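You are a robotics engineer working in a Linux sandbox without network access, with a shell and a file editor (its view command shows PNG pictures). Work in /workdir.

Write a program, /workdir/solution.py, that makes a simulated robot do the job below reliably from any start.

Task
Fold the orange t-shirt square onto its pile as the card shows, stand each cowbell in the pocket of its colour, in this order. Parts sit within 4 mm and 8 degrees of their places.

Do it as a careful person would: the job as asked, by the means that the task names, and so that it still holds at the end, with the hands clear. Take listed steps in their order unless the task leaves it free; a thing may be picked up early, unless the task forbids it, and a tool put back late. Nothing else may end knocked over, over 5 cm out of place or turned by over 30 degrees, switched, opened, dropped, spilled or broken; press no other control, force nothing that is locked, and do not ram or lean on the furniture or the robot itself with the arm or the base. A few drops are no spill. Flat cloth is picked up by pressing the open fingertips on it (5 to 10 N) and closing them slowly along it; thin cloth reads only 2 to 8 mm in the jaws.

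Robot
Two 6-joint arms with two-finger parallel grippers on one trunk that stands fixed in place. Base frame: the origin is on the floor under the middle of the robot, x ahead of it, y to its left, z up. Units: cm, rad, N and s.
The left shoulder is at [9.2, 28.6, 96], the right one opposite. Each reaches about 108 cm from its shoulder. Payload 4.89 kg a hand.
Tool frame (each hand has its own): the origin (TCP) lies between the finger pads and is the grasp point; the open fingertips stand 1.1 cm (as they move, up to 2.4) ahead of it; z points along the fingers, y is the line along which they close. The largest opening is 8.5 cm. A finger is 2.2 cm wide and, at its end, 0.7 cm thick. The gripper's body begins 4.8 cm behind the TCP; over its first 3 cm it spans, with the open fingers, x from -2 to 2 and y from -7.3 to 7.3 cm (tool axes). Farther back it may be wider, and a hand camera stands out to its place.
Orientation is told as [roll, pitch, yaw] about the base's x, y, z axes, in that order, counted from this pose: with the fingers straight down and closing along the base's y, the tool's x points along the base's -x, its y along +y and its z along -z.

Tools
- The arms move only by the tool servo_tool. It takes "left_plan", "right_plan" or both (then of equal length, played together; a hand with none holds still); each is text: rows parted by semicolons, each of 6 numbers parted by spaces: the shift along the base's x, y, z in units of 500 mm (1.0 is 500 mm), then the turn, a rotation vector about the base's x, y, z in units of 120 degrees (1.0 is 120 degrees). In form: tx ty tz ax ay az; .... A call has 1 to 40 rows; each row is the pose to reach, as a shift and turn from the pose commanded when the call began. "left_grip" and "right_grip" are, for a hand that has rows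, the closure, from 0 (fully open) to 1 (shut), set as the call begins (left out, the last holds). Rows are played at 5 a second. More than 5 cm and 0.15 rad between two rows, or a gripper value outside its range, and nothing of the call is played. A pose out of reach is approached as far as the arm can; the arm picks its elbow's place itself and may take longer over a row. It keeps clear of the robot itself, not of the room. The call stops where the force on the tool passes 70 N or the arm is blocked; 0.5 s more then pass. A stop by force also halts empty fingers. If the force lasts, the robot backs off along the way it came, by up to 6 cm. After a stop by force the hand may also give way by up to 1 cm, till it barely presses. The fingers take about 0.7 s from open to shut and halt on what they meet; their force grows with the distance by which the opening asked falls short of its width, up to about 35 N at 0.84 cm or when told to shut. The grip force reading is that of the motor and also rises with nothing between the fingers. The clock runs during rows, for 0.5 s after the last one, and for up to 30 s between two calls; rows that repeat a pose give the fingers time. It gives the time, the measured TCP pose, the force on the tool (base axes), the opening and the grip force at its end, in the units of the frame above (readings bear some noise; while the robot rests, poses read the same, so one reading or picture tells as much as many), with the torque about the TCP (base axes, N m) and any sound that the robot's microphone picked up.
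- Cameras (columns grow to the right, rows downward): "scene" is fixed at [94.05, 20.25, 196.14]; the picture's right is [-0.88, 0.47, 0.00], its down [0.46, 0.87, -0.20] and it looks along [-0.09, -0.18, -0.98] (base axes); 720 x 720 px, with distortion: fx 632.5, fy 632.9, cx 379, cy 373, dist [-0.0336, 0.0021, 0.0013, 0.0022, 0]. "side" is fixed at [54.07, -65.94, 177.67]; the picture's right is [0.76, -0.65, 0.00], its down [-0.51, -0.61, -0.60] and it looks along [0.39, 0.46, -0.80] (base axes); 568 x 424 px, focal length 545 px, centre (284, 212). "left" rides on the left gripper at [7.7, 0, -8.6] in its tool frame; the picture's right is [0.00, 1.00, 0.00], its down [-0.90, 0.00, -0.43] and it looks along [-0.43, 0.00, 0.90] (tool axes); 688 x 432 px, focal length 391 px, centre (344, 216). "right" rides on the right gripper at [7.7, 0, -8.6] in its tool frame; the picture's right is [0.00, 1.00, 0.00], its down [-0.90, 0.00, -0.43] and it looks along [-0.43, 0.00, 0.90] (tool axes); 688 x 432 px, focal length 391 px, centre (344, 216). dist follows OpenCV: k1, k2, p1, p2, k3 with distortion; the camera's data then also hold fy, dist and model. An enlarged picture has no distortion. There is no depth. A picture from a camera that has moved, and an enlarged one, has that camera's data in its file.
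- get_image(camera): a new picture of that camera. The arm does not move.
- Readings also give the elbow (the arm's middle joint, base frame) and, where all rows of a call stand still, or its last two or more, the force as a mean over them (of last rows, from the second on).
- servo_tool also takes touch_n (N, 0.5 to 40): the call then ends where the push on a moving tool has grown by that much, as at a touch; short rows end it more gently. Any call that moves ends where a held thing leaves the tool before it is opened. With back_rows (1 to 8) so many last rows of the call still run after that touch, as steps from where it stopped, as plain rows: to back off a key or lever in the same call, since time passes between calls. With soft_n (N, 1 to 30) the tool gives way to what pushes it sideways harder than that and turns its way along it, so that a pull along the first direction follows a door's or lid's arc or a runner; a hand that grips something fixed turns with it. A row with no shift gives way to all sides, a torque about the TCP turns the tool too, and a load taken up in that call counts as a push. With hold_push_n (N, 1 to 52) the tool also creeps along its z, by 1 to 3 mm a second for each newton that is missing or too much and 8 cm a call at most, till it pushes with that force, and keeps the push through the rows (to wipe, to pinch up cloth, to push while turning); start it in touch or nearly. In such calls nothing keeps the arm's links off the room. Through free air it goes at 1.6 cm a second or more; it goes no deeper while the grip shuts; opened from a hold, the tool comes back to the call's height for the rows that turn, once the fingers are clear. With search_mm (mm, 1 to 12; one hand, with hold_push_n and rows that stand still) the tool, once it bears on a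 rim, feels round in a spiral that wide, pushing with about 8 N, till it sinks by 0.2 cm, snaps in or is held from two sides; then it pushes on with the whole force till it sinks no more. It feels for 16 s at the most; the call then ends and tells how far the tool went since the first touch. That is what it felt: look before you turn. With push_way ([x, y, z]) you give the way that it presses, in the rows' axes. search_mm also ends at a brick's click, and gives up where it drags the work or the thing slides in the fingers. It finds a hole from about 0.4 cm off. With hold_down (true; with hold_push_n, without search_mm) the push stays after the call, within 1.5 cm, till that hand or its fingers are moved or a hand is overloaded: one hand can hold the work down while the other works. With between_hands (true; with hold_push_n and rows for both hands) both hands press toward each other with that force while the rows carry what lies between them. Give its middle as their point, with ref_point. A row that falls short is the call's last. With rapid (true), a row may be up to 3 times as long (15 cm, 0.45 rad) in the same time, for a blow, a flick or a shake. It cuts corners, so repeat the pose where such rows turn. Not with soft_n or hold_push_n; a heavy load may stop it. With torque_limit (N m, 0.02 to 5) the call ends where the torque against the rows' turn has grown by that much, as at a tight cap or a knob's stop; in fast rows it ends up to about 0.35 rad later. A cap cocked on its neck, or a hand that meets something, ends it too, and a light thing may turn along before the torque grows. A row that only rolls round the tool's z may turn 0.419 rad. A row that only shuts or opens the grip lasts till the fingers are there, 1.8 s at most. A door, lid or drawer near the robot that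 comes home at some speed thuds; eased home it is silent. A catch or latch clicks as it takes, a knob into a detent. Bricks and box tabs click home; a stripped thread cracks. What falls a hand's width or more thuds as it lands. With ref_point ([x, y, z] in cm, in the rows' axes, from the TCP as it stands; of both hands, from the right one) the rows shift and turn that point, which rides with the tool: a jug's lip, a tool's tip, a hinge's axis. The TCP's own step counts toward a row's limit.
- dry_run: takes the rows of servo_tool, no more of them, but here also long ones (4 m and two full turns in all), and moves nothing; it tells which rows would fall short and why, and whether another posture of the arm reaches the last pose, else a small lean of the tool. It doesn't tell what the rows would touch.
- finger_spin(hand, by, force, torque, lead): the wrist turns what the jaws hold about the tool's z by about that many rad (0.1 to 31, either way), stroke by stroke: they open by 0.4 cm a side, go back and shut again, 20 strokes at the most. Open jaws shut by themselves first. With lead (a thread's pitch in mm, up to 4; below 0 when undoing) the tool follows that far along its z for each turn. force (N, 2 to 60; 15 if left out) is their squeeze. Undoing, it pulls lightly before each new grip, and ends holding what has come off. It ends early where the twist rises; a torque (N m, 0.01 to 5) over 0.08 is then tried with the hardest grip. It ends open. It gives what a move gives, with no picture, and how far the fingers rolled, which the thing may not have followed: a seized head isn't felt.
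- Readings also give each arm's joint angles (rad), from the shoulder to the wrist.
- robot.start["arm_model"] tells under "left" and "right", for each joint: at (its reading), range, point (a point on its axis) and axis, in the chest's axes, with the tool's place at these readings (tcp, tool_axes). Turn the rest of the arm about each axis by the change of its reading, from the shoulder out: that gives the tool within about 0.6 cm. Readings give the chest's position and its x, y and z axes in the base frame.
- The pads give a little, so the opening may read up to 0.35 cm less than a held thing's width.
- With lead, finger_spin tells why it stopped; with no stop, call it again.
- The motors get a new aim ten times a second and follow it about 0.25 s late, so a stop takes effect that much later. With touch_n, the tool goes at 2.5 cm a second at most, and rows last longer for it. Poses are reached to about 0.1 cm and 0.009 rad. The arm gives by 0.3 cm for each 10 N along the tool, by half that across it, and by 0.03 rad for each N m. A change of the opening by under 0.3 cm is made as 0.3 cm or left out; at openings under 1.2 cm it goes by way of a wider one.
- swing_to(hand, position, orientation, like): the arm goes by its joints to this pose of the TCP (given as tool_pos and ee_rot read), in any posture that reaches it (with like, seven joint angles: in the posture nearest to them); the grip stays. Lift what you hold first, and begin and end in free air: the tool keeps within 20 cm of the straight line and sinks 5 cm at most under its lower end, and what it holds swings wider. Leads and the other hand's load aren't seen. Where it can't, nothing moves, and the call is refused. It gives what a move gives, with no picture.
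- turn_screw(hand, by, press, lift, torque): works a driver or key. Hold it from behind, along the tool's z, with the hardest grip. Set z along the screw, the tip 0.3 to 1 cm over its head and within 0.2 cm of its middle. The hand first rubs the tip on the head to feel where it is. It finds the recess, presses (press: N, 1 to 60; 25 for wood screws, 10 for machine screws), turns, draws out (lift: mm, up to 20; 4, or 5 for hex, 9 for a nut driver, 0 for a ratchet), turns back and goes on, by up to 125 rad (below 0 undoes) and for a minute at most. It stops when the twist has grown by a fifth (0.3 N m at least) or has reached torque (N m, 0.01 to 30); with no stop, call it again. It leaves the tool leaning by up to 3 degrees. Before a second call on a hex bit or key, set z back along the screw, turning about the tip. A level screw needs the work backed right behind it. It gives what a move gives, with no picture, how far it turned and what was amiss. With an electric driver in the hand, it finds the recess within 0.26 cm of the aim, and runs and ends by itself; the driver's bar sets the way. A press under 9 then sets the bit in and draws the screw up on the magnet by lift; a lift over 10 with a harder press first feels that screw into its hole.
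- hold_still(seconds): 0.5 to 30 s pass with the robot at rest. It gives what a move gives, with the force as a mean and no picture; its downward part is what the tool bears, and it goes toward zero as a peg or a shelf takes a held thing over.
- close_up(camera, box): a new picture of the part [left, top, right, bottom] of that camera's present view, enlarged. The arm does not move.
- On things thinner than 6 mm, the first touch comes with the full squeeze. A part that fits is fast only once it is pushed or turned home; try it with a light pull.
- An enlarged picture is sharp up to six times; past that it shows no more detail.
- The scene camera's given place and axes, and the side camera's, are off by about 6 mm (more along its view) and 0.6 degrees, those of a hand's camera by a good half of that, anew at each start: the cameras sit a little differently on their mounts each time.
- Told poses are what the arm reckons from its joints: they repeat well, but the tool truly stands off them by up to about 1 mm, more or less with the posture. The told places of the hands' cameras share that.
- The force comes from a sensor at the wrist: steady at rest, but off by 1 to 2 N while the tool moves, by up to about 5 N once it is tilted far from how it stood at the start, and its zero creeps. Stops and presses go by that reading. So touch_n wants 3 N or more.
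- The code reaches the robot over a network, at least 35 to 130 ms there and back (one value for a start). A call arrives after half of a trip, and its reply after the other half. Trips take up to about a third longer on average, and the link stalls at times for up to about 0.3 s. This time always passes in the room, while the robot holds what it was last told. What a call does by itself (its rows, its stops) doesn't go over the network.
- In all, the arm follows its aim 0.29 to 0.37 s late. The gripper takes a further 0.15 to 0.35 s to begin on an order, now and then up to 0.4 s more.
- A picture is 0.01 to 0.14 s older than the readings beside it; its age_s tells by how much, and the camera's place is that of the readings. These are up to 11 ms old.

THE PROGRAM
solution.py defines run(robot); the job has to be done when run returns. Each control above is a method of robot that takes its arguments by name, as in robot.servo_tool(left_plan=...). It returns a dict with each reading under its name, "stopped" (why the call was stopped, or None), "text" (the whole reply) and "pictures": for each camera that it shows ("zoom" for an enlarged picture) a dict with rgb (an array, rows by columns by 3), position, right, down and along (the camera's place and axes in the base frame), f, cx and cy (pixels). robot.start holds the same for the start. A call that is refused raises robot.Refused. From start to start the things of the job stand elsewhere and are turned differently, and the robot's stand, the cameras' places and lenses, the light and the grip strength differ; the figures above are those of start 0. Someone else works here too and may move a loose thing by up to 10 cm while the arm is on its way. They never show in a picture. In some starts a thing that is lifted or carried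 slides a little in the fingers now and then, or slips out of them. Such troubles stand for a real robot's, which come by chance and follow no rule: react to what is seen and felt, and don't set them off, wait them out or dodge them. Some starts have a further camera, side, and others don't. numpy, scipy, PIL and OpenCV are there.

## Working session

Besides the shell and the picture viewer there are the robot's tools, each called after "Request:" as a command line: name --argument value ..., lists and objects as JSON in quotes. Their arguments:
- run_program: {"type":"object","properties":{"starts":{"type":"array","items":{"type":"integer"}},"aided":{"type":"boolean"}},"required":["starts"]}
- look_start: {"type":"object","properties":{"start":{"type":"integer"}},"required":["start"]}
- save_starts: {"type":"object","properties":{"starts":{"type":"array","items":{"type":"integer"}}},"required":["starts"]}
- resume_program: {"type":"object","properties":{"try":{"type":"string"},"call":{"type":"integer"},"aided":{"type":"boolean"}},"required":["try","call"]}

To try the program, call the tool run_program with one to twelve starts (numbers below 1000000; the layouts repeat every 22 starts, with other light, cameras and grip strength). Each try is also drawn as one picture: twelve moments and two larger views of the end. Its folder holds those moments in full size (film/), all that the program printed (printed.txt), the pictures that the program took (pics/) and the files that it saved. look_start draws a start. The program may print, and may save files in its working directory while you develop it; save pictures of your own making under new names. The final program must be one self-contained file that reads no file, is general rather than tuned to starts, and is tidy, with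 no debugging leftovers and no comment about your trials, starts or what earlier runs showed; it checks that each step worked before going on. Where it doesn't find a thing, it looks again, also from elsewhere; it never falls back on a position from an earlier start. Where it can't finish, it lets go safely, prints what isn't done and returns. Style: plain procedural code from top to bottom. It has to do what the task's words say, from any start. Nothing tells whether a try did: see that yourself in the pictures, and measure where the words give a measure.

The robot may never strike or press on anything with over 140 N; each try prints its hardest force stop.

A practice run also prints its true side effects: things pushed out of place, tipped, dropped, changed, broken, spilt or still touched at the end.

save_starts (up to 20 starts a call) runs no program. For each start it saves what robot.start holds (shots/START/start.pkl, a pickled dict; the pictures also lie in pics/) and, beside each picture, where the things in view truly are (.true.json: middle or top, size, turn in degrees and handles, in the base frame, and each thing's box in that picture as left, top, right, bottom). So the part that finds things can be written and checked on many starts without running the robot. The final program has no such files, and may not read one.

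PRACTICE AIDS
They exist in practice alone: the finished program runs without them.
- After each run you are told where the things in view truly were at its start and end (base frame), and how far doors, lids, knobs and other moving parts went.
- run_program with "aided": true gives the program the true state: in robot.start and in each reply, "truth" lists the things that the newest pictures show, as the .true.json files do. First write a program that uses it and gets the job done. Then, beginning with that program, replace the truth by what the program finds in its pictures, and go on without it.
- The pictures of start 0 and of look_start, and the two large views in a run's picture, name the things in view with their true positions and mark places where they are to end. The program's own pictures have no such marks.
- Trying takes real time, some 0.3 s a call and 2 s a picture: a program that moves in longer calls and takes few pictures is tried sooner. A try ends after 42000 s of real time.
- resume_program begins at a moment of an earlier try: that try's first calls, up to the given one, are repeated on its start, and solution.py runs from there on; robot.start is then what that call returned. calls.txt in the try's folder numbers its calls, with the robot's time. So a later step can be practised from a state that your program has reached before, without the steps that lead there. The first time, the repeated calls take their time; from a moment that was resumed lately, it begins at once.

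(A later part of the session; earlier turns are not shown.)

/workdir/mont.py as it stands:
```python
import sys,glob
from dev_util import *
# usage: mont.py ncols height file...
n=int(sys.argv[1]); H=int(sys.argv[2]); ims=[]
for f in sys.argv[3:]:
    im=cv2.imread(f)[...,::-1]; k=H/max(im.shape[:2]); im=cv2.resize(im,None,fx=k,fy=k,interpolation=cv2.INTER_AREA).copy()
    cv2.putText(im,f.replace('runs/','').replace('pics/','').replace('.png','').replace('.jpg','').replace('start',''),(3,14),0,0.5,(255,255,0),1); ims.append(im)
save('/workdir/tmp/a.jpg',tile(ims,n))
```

View /workdir/tmp/a.jpg

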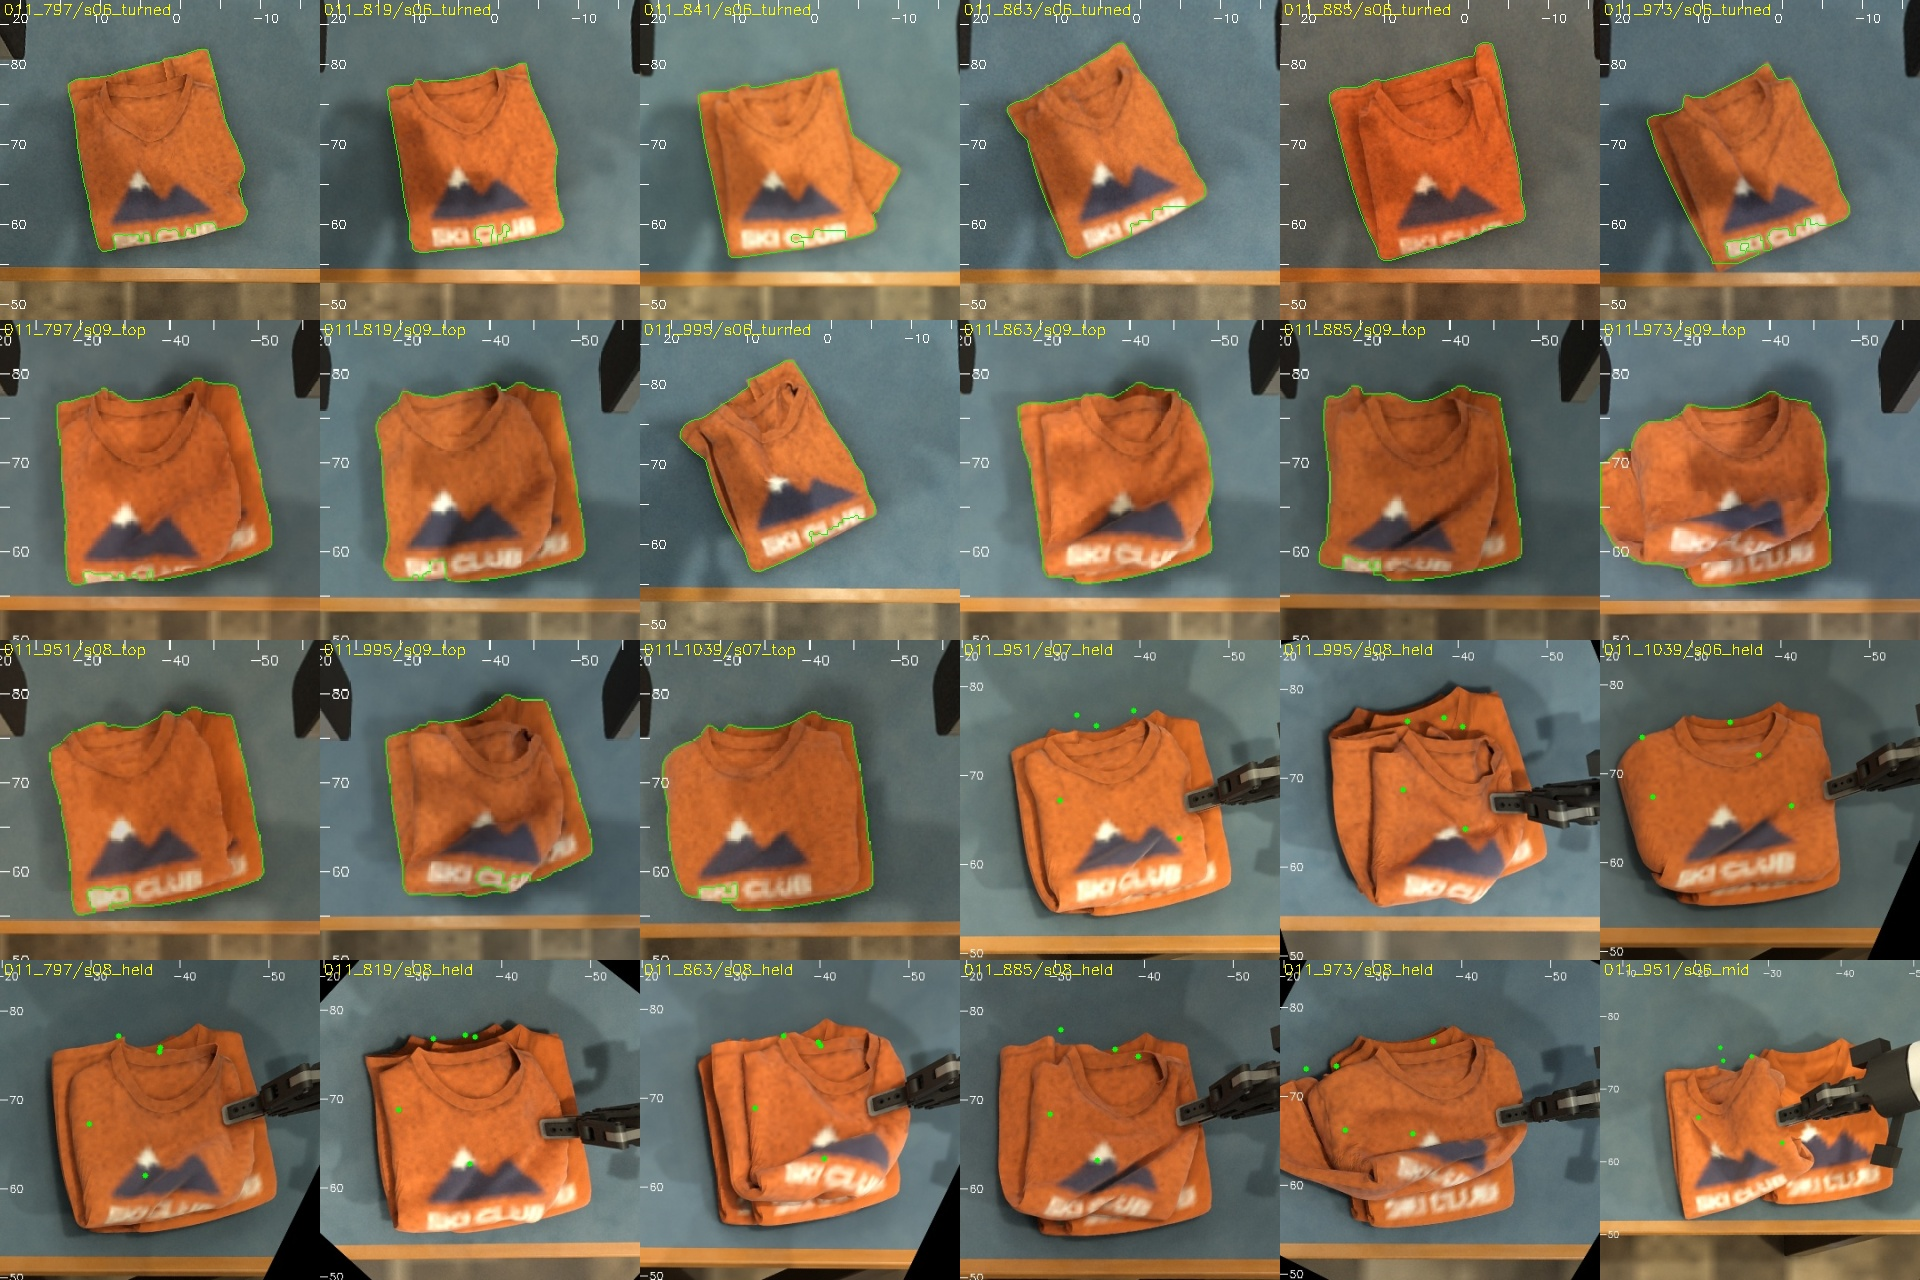

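```bash
cd /workdir
grep SHIRT runs/011_start{797,819,951}/log.txt | grep -o "top_z.*" | tr '\n' ' '; ls runs/011_start819/pics | grep png | head -12 | tr '\n' ' '; python3 mont.py 3 640 runs/011_start{797,885,819}/pics/00[0-9]_right.png
```

```text
top_z': 85.8} top_z': 77.6} top_z': 77.2} top_z': 78.1} top_z': 78.7} top_z': 77.9} top_z': 86.7} top_z': 82.2} top_z': 82.1} top_z': 81.9} top_z': 85.8} top_z': 77.9} top_z': 76.4} top_z': 77.4} top_z': 78.4} top_z': 77.6} top_z': 83.6} top_z': 82.1} top_z': 82.1} top_z': 82.1} top_z': 85.8} top_z': 78.0} top_z': 76.5} top_z': 77.0} top_z': 78.3} top_z': 86.9} top_z': 82.3} top_z': 82.2} top_z': 82.2} 000_left.png 000_right.png 000_scene.png 000_side.png 002_right.png 014_left.png 015_right.png 018_left.png 019_right.png 025_zoom.png 029_right.png 040_left.png 
```

View /workdir/tmp/a.jpg

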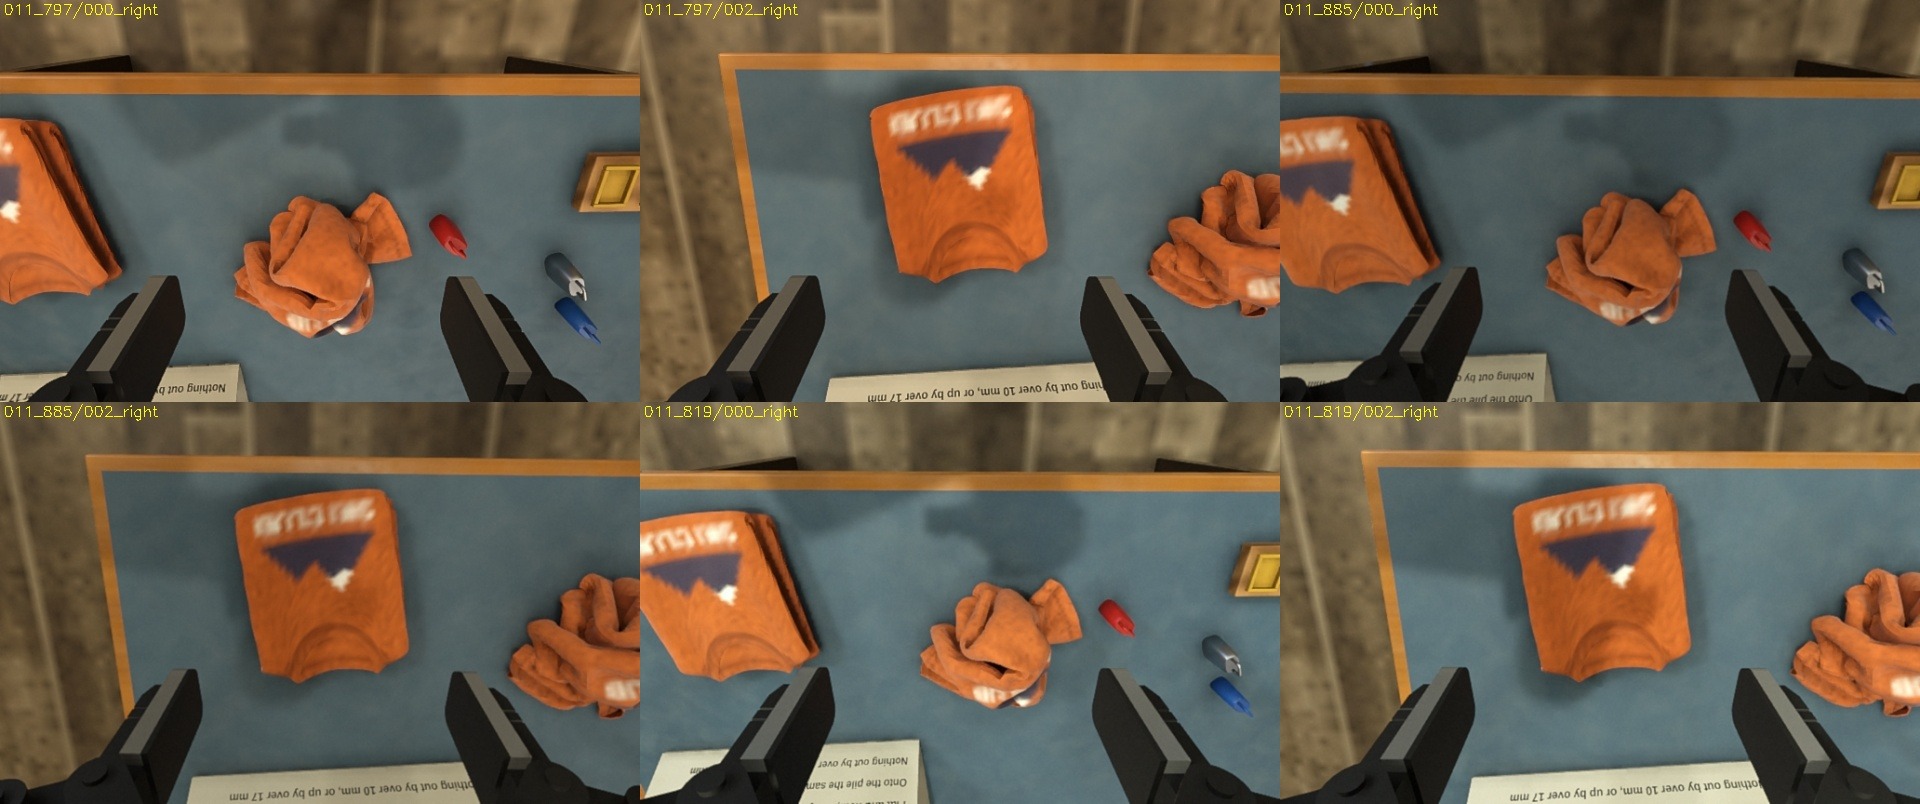

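```bash
cd /workdir; ls; wc -l exp/*.py *.py
```

```text
aud.sh
dev_util.py
exp
lg.py
mock.py
mont.py
pics
runs
shots
solution.py
start0
tmp
   36 exp/common.py
   20 exp/e1.py
   67 exp/e2.py
   51 exp/e3.py
   58 exp/e4.py
  133 exp/e5.py
  161 exp/e6.py
  183 exp/e7.py
   33 exp/kin.py
  111 exp/lib0.py
    5 exp/sig.py
   37 exp/vis.py
   28 dev_util.py
    8 lg.py
   29 mock.py
    8 mont.py
  400 solution.py
 1368 total
```

```bash
cd /workdir; cat exp/lib0.py exp/kin.py
```

```text
import time, json, pickle
import numpy as np, cv2
from scipy.spatial.transform import Rotation as Rot
R0=np.diag([-1.,1.,-1.])
S={}
def rot_of(r,h): return Rot.from_euler('xyz',r[h+'_ee_rot']).as_matrix()@R0
def ori(yaw=0,tilt=0,toward=0):
    ax=np.array([np.sin(np.radians(toward)),-np.cos(np.radians(toward)),0])
    return Rot.from_rotvec(ax*np.radians(tilt)).as_matrix()@Rot.from_euler('z',yaw,degrees=True).as_matrix()@R0
import os
LOG=open('log.txt','a')
def print(*a,**k):
    LOG.write(' '.join(str(x) for x in a)+'\n'); LOG.flush()
def note(r,tag=''):
    S['r']=r
    if r.get('truth'): S['truth']=r['truth']
    print(f"{tag} t={r.get('time')} real={time.time()-S['t0']:.0f} stop={str(r.get('stopped'))[:40]} {[l[:150] for l in r['text'].splitlines() if 'reach' in l or 'clear' in l or 'short' in l or 'sound' in l]}",*[f"{h[0]} {r[h+'_tool_pos']} F{r[h+'_contact_force']} w{r[h+'_gripper_width']} g{r[h+'_finger_force']}" for h in('left','right') if h+'_tool_pos' in r],flush=True)
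    return r
def init(robot):
    S['robot']=robot; S['t0']=time.time(); r=robot.start; note(r,'start'); sync()
def sync(hs=('left','right')):
    for h in hs: S[h]=(np.array(S['r'][h+'_tool_pos']),rot_of(S['r'],h))
def rows(h,poses):
    p0,Ra=S[h]
    return '; '.join(' '.join('%.5f'%v for v in [*((p-p0)/50),*(Rot.from_matrix(R@Ra.T).as_rotvec()/np.radians(120))]) for p,R in poses)
def play(plans,tag='',**kw):
    n=len(next(iter(plans.values())))
    for i in range(0,n,40):
        a={h+'_plan':rows(h,P[i:i+40]) for h,P in plans.items()}
        r=note(S['robot'].servo_tool(**a,**kw),tag)
        if r['stopped'] or 'out of reach' in r['text']:
            sync(list(plans)); return r
        for h,P in plans.items(): S[h]=P[min(i+40,n)-1]
    return r
def line(a,b,n):
    rv=Rot.from_matrix(b[1]@a[1].T).as_rotvec()
    return [(a[0]+(b[0]-a[0])*k/n,Rot.from_rotvec(rv*k/n).as_matrix()@a[1]) for k in range(1,n+1)]
def move(step=4.5,n=1,hold=0,tag='',left=None,right=None,**kw):
    G={}
    for h,g in (('left',left),('right',right)):
        if g is None: continue
        if not isinstance(g,tuple): g=(g,S[h][1])
        G[h]=(np.array(g[0],float),g[1])
        n=max(n,int(np.ceil(np.linalg.norm(G[h][0]-S[h][0])/step)),int(np.ceil(Rot.from_matrix(G[h][1]@S[h][1].T).magnitude()/0.14)))
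    return play({h:line(S[h],g,n)+[g]*hold for h,g in G.items()},tag,**kw)
def grip(h,g,n=4,**kw): return play({h:[S[h]]*n},'grip',**{h+'_grip':g},**kw)
def pic(c):
    r=S['robot'].get_image(camera=c)
    if r.get('truth'): S['truth']=r['truth']
    return r['pictures'][c]
def things():
    t=S['truth']
    if isinstance(t,dict): t=t['things']
    return {x['name']:x for x in t}

def ahead(w): return 2.4-(5.67-np.sqrt(32.5-(w/2-0.6)**2))
def heapframe():
    oc=np.array(things()['orange t-shirt']['own_corners'])[:,:2]
    a,b=np.array([88.3,-21.7]),np.array([87.4,-3.0])
    th=np.arctan2(*(oc[3]-oc[2])[::-1])-np.arctan2(*(b-a)[::-1])
    M=np.array([[np.cos(th),-np.sin(th)],[np.sin(th),np.cos(th)]])
    return (lambda p: M@(np.array(p)-a)+oc[2]), np.degrees(th)
def sh():
    t=things().get('orange t-shirt'); print('   SHIRT',{k:t[k] for k in('centre','own_corners','neck','lies_open','top_z')} if t else None)
def at(xy,z,R,w=0): return (np.array([xy[0],xy[1],z])-R[:,2]*ahead(w),R)
def zoom(c,P,half):
    cam=S['robot'].start['pictures'].get(c) or pic(c); q=np.array(P)-cam['position']; d=q@cam['along']
    u=cam['cx']+cam['f']*(q@cam['right'])/d; v=cam['cy']+cam['f']*(q@cam['down'])/d; h=half*cam['f']/d
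    H,W=cam['rgb'].shape[:2]
    try:
        r=S['robot'].close_up(camera=c,box=[int(max(0,u-h)),int(max(0,v-h)),int(min(W,u+h)),int(min(H,v+h))])
        if r.get('truth'): S['truth']=r['truth']
        return r['pictures']['zoom']
    except Exception as e: print('zoom',e)
def project(cam,P):
    P=np.asarray(P,float); q=P-np.asarray(cam['position'])
    z=q@np.asarray(cam['along']); z=np.where(z>1e-3,z,np.nan)
    x=q@np.asarray(cam['right'])/z; y=q@np.asarray(cam['down'])/z
    if cam.get('dist') is not None:
        k1,k2,p1,p2,k3=cam['dist']; r2=x*x+y*y; g=1+k1*r2+k2*r2*r2+k3*r2**3
        x,y=x*g+2*p1*x*y+p2*(r2+2*x*x),y*g+p1*(r2+2*y*y)+2*p2*x*y
    return np.stack([cam['f']*x+cam['cx'],cam.get('fy',cam['f'])*y+cam['cy']],-1)
def ortho(cam,z,x0,x1,y0,y1,res):
    xs=x1-(np.arange(int((x1-x0)*res))+.5)/res; ys=y1-(np.arange(int((y1-y0)*res))+.5)/res
    X,Y=np.meshgrid(xs,ys,indexing='ij')
    uv=np.nan_to_num(project(cam,np.stack([X,Y,np.full_like(X,z)],-1)),nan=-10).astype(np.float32)-0.5
    return cv2.remap(cam['rgb'],uv[...,0],uv[...,1],cv2.INTER_LINEAR)
def snap(name,c=(76,-12),half=32,z=74.3):
    cam=zoom('scene',[c[0],c[1],z],half*1.2); res=10
    o=ortho(cam,z,c[0]-half,c[0]+half,c[1]-half,c[1]+half,res)
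    t=things().get('orange t-shirt')
    for k,q in enumerate(t['own_corners']+[t['neck']] if t else []):
        cv2.circle(o,(int((c[1]+half-q[1])*res),int((c[0]+half-q[0])*res)),3,(0,255,0),-1)
    for g in range(-200,200,10):
        u=int((c[1]+half-g)*res); v=int((c[0]+half-g)*res)
        cv2.line(o,(u,0),(u,8),(255,255,255),1); cv2.line(o,(0,v),(8,v),(255,255,255),1)
        cv2.putText(o,str(g),(u-8,22),0,0.4,(255,255,255),1); cv2.putText(o,str(g),(10,v+4),0,0.4,(255,255,255),1)
    S['n']=S.get('n',0)+1
    cv2.imwrite('s%02d_%s.jpg'%(S['n'],name),o[...,::-1]); sh()
def which(): return int(os.getcwd().split('start')[-1].split('_')[0])
def path(tag='',step=4.5,hold=0,grips={},**W):
    """W: hand -> list of poses, same length"""
    kw={k:v for k,v in W.items() if k not in('left','right')}; W={h:v for h,v in W.items() if h in('left','right')}
    out={h:[] for h in W}; cur={h:S[h] for h in W}
    for i in range(len(next(iter(W.values())))):
        n=1
        for h in W:
            g=W[h][i]; n=max(n,int(np.ceil(np.linalg.norm(g[0]-cur[h][0])/step)),int(np.ceil(Rot.from_matrix(g[1]@cur[h][1].T).magnitude()/0.14)))
        for h in W: out[h]+=line(cur[h],W[h][i],n); cur[h]=W[h][i]
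    for h in W: out[h]+=[cur[h]]*hold
    return play(out,tag,**kw)
BASE={'left':np.array([6.,42,96]),'right':np.array([6.,-42,96])}
SIDE={'left':1.,'right':-1.}
UP=np.array([0,0,1.])
def arm(h,p,R):
    s=SIDE[h]; z=R[:,2]; W=p-24.2*z; d=W-BASE[h]; rho=np.hypot(d[0],d[1])
    phi=np.arctan2(d[1],d[0])+s*np.arcsin(min(1,13.4/rho))
    u=np.array([np.cos(phi),np.sin(phi),0]); v=np.array([-u[1],u[0],0])
    a=np.cross(z,v); sn=np.linalg.norm(a); a/=sn
    W2=W-10*a; e=W2-BASE[h]; eu,ez=e@u,e[2]; D=np.hypot(eu,ez)
    c=np.clip((42.5**2+D*D-39.2**2)/(2*42.5*D),-1,1); el=np.arctan2(ez,eu)+np.arccos(c)
    E=BASE[h]+42.5*(np.cos(el)*u+np.sin(el)*UP)
    q6=np.arctan2(-R[:,1]@a,-R[:,0]@a)
    W1=W2+s*12.7*v
    return dict(spare=81.65-D,q6=q6,sn=sn,W=W,W2=W2,W1=W1,E=E-s*.7*v,Eu=E-s*13.8*v,Sh=BASE[h]-s*13.8*v,phi=phi,v=v,a=a)
def capsules(h,p,R,w=0):
    k=arm(h,p,R); z=R[:,2]; cam=p+R@[7.7,0,-9.5]; y=R[:,1]*(w/2+.5)
    return k,[(k['Sh'],k['Eu'],5.8),(k['Eu'],k['E'],6),(k['E'],k['W1'],4.3),(k['W1'],k['W2'],4.6),(k['W2'],k['W'],4.6),(k['W']-5*z,p-13*z,4.4),(p-13*z,p-8*z,4.4),(p-5*z-y,p-5*z+y,2.4),(p-2*z,p+1.2*z,1.2),(cam,cam,2.8)]
def segd(a,b,c,d):
    t=np.linspace(0,1,12)[:,None]; P=a+(b-a)*t; e=d-c; u=np.clip((P-c)@e/max(e@e,1e-9),0,1)[:,None]
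    return np.linalg.norm(P-c-u*e,axis=1).min()
def clear(l,r):
    A=capsules('left',*l)[1]; B=capsules('right',*r)[1]
    return min(segd(a,b,c,d)-ra-rb for a,b,ra in A for c,d,rb in B)
def audit(plans):
    n=len(next(iter(plans.values()))); P={h:plans.get(h,[S[h]]*n) for h in SIDE}; out=''
    for h in plans:
        K=[capsules(h,*q) for q in P[h]]
        out+=' %s: spare %.1f q6 %.1f..%.1f sn %.2f low %.1f'%(h[0],min(k['spare'] for k,c in K),min(k['q6'] for k,c in K),max(k['q6'] for k,c in K),min(k['sn'] for k,c in K),min(min(a[2],b[2])-r for k,c in K for a,b,r in c[:8]+c[9:])-74)
    return out+' clear %.1f'%min(clear(l,r) for l,r in zip(P['left'],P['right']))
_play=play
def play(plans,tag='',**kw):
    if os.environ.get('MOCK'): print('  AUDIT',tag,len(next(iter(plans.values()))),audit(plans))
    return _play(plans,tag,**kw)
```

```bash
cd /workdir; cat exp/common.py exp/vis.py
```

```text
MOCK=os.environ.get('MOCK')
def tip(h): return S[h][0]+S[h][1][:,2]*2.4
def pair(x,z,half,y0,fwd,inw=15):
    Rf=ori(0,fwd,0)@R0.T
    return at((x,y0+half),z,Rf@ori(-90,inw,-90)),at((x,y0-half),z,Rf@ori(90,inw,90))
def go(L,tag,**kw): return path(tag,left=[a for a,b in L],right=[b for a,b in L],**kw)
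def G(w): return float(np.clip(1-w/8.5,0,1))
def back(h,d,up=0): return (S[h][0]-S[h][1][:,2]*d+UP*up,S[h][1])
def yawof(h): y=S[h][1][:,1]; return np.degrees(np.arctan2(-y[0],y[1]))
def away(**kw):
    path('away',left=[back('left',4,2),back('left',4,8),(np.array([46,45,103.]),ori(yawof('left')))],right=[back('right',4,2),back('right',4,8),(np.array([46,-50,103.]),ori(yawof('right')))],**kw)
def release(w=3.0,hands=('left','right')):
    play({h:[(S[h][0]+UP*0.06*(i+1),S[h][1]) for i in range(3)] for h in hands},'open',**{h+'_grip':G(w) for h in hands})
def pinch(w,z=None,press=0.0,**A):
    """A: hand -> (xy,R)"""
    z=z or {}; Z=lambda h:z.get(h,74.2)
    path('over',**{h:[at(p,Z(h)+9,R,w)] for h,(p,R) in A.items()},**{h+'_grip':G(w) for h in A})
    path('down',step=3,hold=1,**{h:[at(p,Z(h)+1.5,R,w),at(p,Z(h)-0.1-press,R,w)] for h,(p,R) in A.items()})
    for h in A: pic(h)
    move(n=4,tag='shut',**{h:at(p,Z(h)-0.15-press,R) for h,(p,R) in A.items()},**{h+'_grip':1 for h in A})
    for h in A: pic(h)
def shift_bell(name,to):
    b=things()[name+' cowbell']; c=b['centre']; yaw=(b['yaw']+90)%180-90; R=ori(yaw)
    path('bell',left=[(np.array([c[0],c[1],92]),R),(np.array([c[0],c[1],77.3]),R)],left_grip=G(5.5),hold=1)
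    grip('left',1,1)
    path('bell',left=[(np.array([c[0],c[1],88]),R),(np.array([*to,88]),R),(np.array([*to,79]),R),(np.array([*to,77.3]),R)],hold=1)
    grip('left',G(5),1); move(left=[*to,95])
def oc():
    t=things()['orange t-shirt']; return np.array(t['own_corners'])[:,:2],np.array(t['neck'])[:2]
def stage1(y0,xe):
    F,th=heapframe(); pl,pr=F((85.3,-4.2)),F((89.6,-23.4))
    move(left=at(pl+[0,3],92,ori(th-90,15,th-90),5),right=at(pr-[0,3],92,ori(th+52,15,th+52),5))
    pinch(5.0,dict(left=74.35,right=74.4),left=(pl,ori(th-90,15,th-90)),right=(pr,ori(th+52,15,th+52)))
    a=(np.array([pl[0],pl[1]+1,95.]),S['left'][1]); b=(np.array([pr[0],pr[1]-1,95.]),S['right'][1]); h0=22
    go([(a,b),pair(62,108,h0,y0,0,25),pair(xe-6,106,h0,y0,0),pair(xe-5,98,h0,y0,0),pair(xe+12,90,h0,y0,0),pair(xe+29,85,h0,y0,20),pair(xe+29,82,h0-1,y0,25),pair(xe+22,75,h0-2,y0,25)],'lay1',step=4.2)
    release(3.5); away(); snap('lay1',(70,y0))
def orange(rgb):
    f=cv2.GaussianBlur(rgb,(0,0),1).astype(float)+1; g=f[...,1]/f[...,0]; b=f[...,2]/f[...,0]
    m=(g<.62)&(g>.3)&(b<.45)&(f[...,0]>40)
    return m
def sil(cam,c,z=74.4,half=34,name=None,res=8,cut=None):
    if MOCK and name in("pile","top","patted"): return np.array([[0,0],[1,1],[0,1.]])
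    o=ortho(cam,z,c[0]-half,c[0]+half,c[1]-half,c[1]+half,res)
    f=cv2.GaussianBlur(o,(0,0),1).astype(float)+1; g=f[...,1]/f[...,0]; b=f[...,2]/f[...,0]
    m=(g<.76)&(g>.25)&(b<.62)&(f[...,0]>30)
    m[max(0,int((c[0]+half-54.9)*res)):]=False
    m=cv2.morphologyEx(m.astype(np.uint8),cv2.MORPH_OPEN,np.ones((3,3)))
    dark=(f.mean(2)<110)&(f[...,2]>f[...,1]*1.02)&(f[...,0]>f[...,1]*.93)|(f.min(2)>170); m|=dark&(cv2.dilate(m,np.ones((13,13)))>0)&(cv2.morphologyEx(m,cv2.MORPH_CLOSE,np.ones((25,25)))>0)
    m=cv2.morphologyEx(m.astype(np.uint8),cv2.MORPH_CLOSE,np.ones((3,3)))
    m=cv2.morphologyEx(m,cv2.MORPH_OPEN,np.ones((5,5)))
    cs=cv2.findContours(m,cv2.RETR_EXTERNAL,cv2.CHAIN_APPROX_NONE)[0]
    cs=[k for k in cs if cv2.contourArea(k)>100*res*res]
    k=max(cs,key=lambda k:cv2.pointPolygonTest(k,(half*res*1.,half*res*1.),True))
    P=np.stack([c[0]+half-(k[:,0,1]+.5)/res,c[1]+half-(k[:,0,0]+.5)/res],1)
    if name:
        o=o.copy(); cv2.drawContours(o,[k],-1,(0,255,0),1)
        for gg in range(-200,200,5):
            u=int((c[1]+half-gg)*res); v=int((c[0]+half-gg)*res)
            cv2.line(o,(u,0),(u,8),(255,255,255),1); cv2.line(o,(0,v),(8,v),(255,255,255),1)
            if gg%10==0: cv2.putText(o,str(gg),(u-8,22),0,0.4,(255,255,255),1); cv2.putText(o,str(gg),(10,v+4),0,0.4,(255,255,255),1)
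        S['n']=S.get('n',0)+1; cv2.imwrite('s%02d_%s.jpg'%(S['n'],name),o[...,::-1])
    return P
def lean(R,tipp,h,margin=1.2,w=0):
    d=np.array([*(np.array(tipp[:2])-BASE[h][:2]),0]); d/=np.linalg.norm(d); ax=np.cross(d,UP)
    for a in range(0,80,2):
        Q=Rot.from_rotvec(ax*np.radians(a)).as_matrix()@R; p=np.array(tipp)-Q[:,2]*ahead(w)
        if arm(h,p,Q)['spare']>margin: break
    return p,Q
_path=path
def path(tag='',**kw):
    for h in('left','right'):
        if h in kw: kw[h]=[q if arm(h,*q)['spare']>1.2 else lean(q[1],q[0]+q[1][:,2]*2.4,h) for q in kw[h]]
    return _path(tag,**kw)
```

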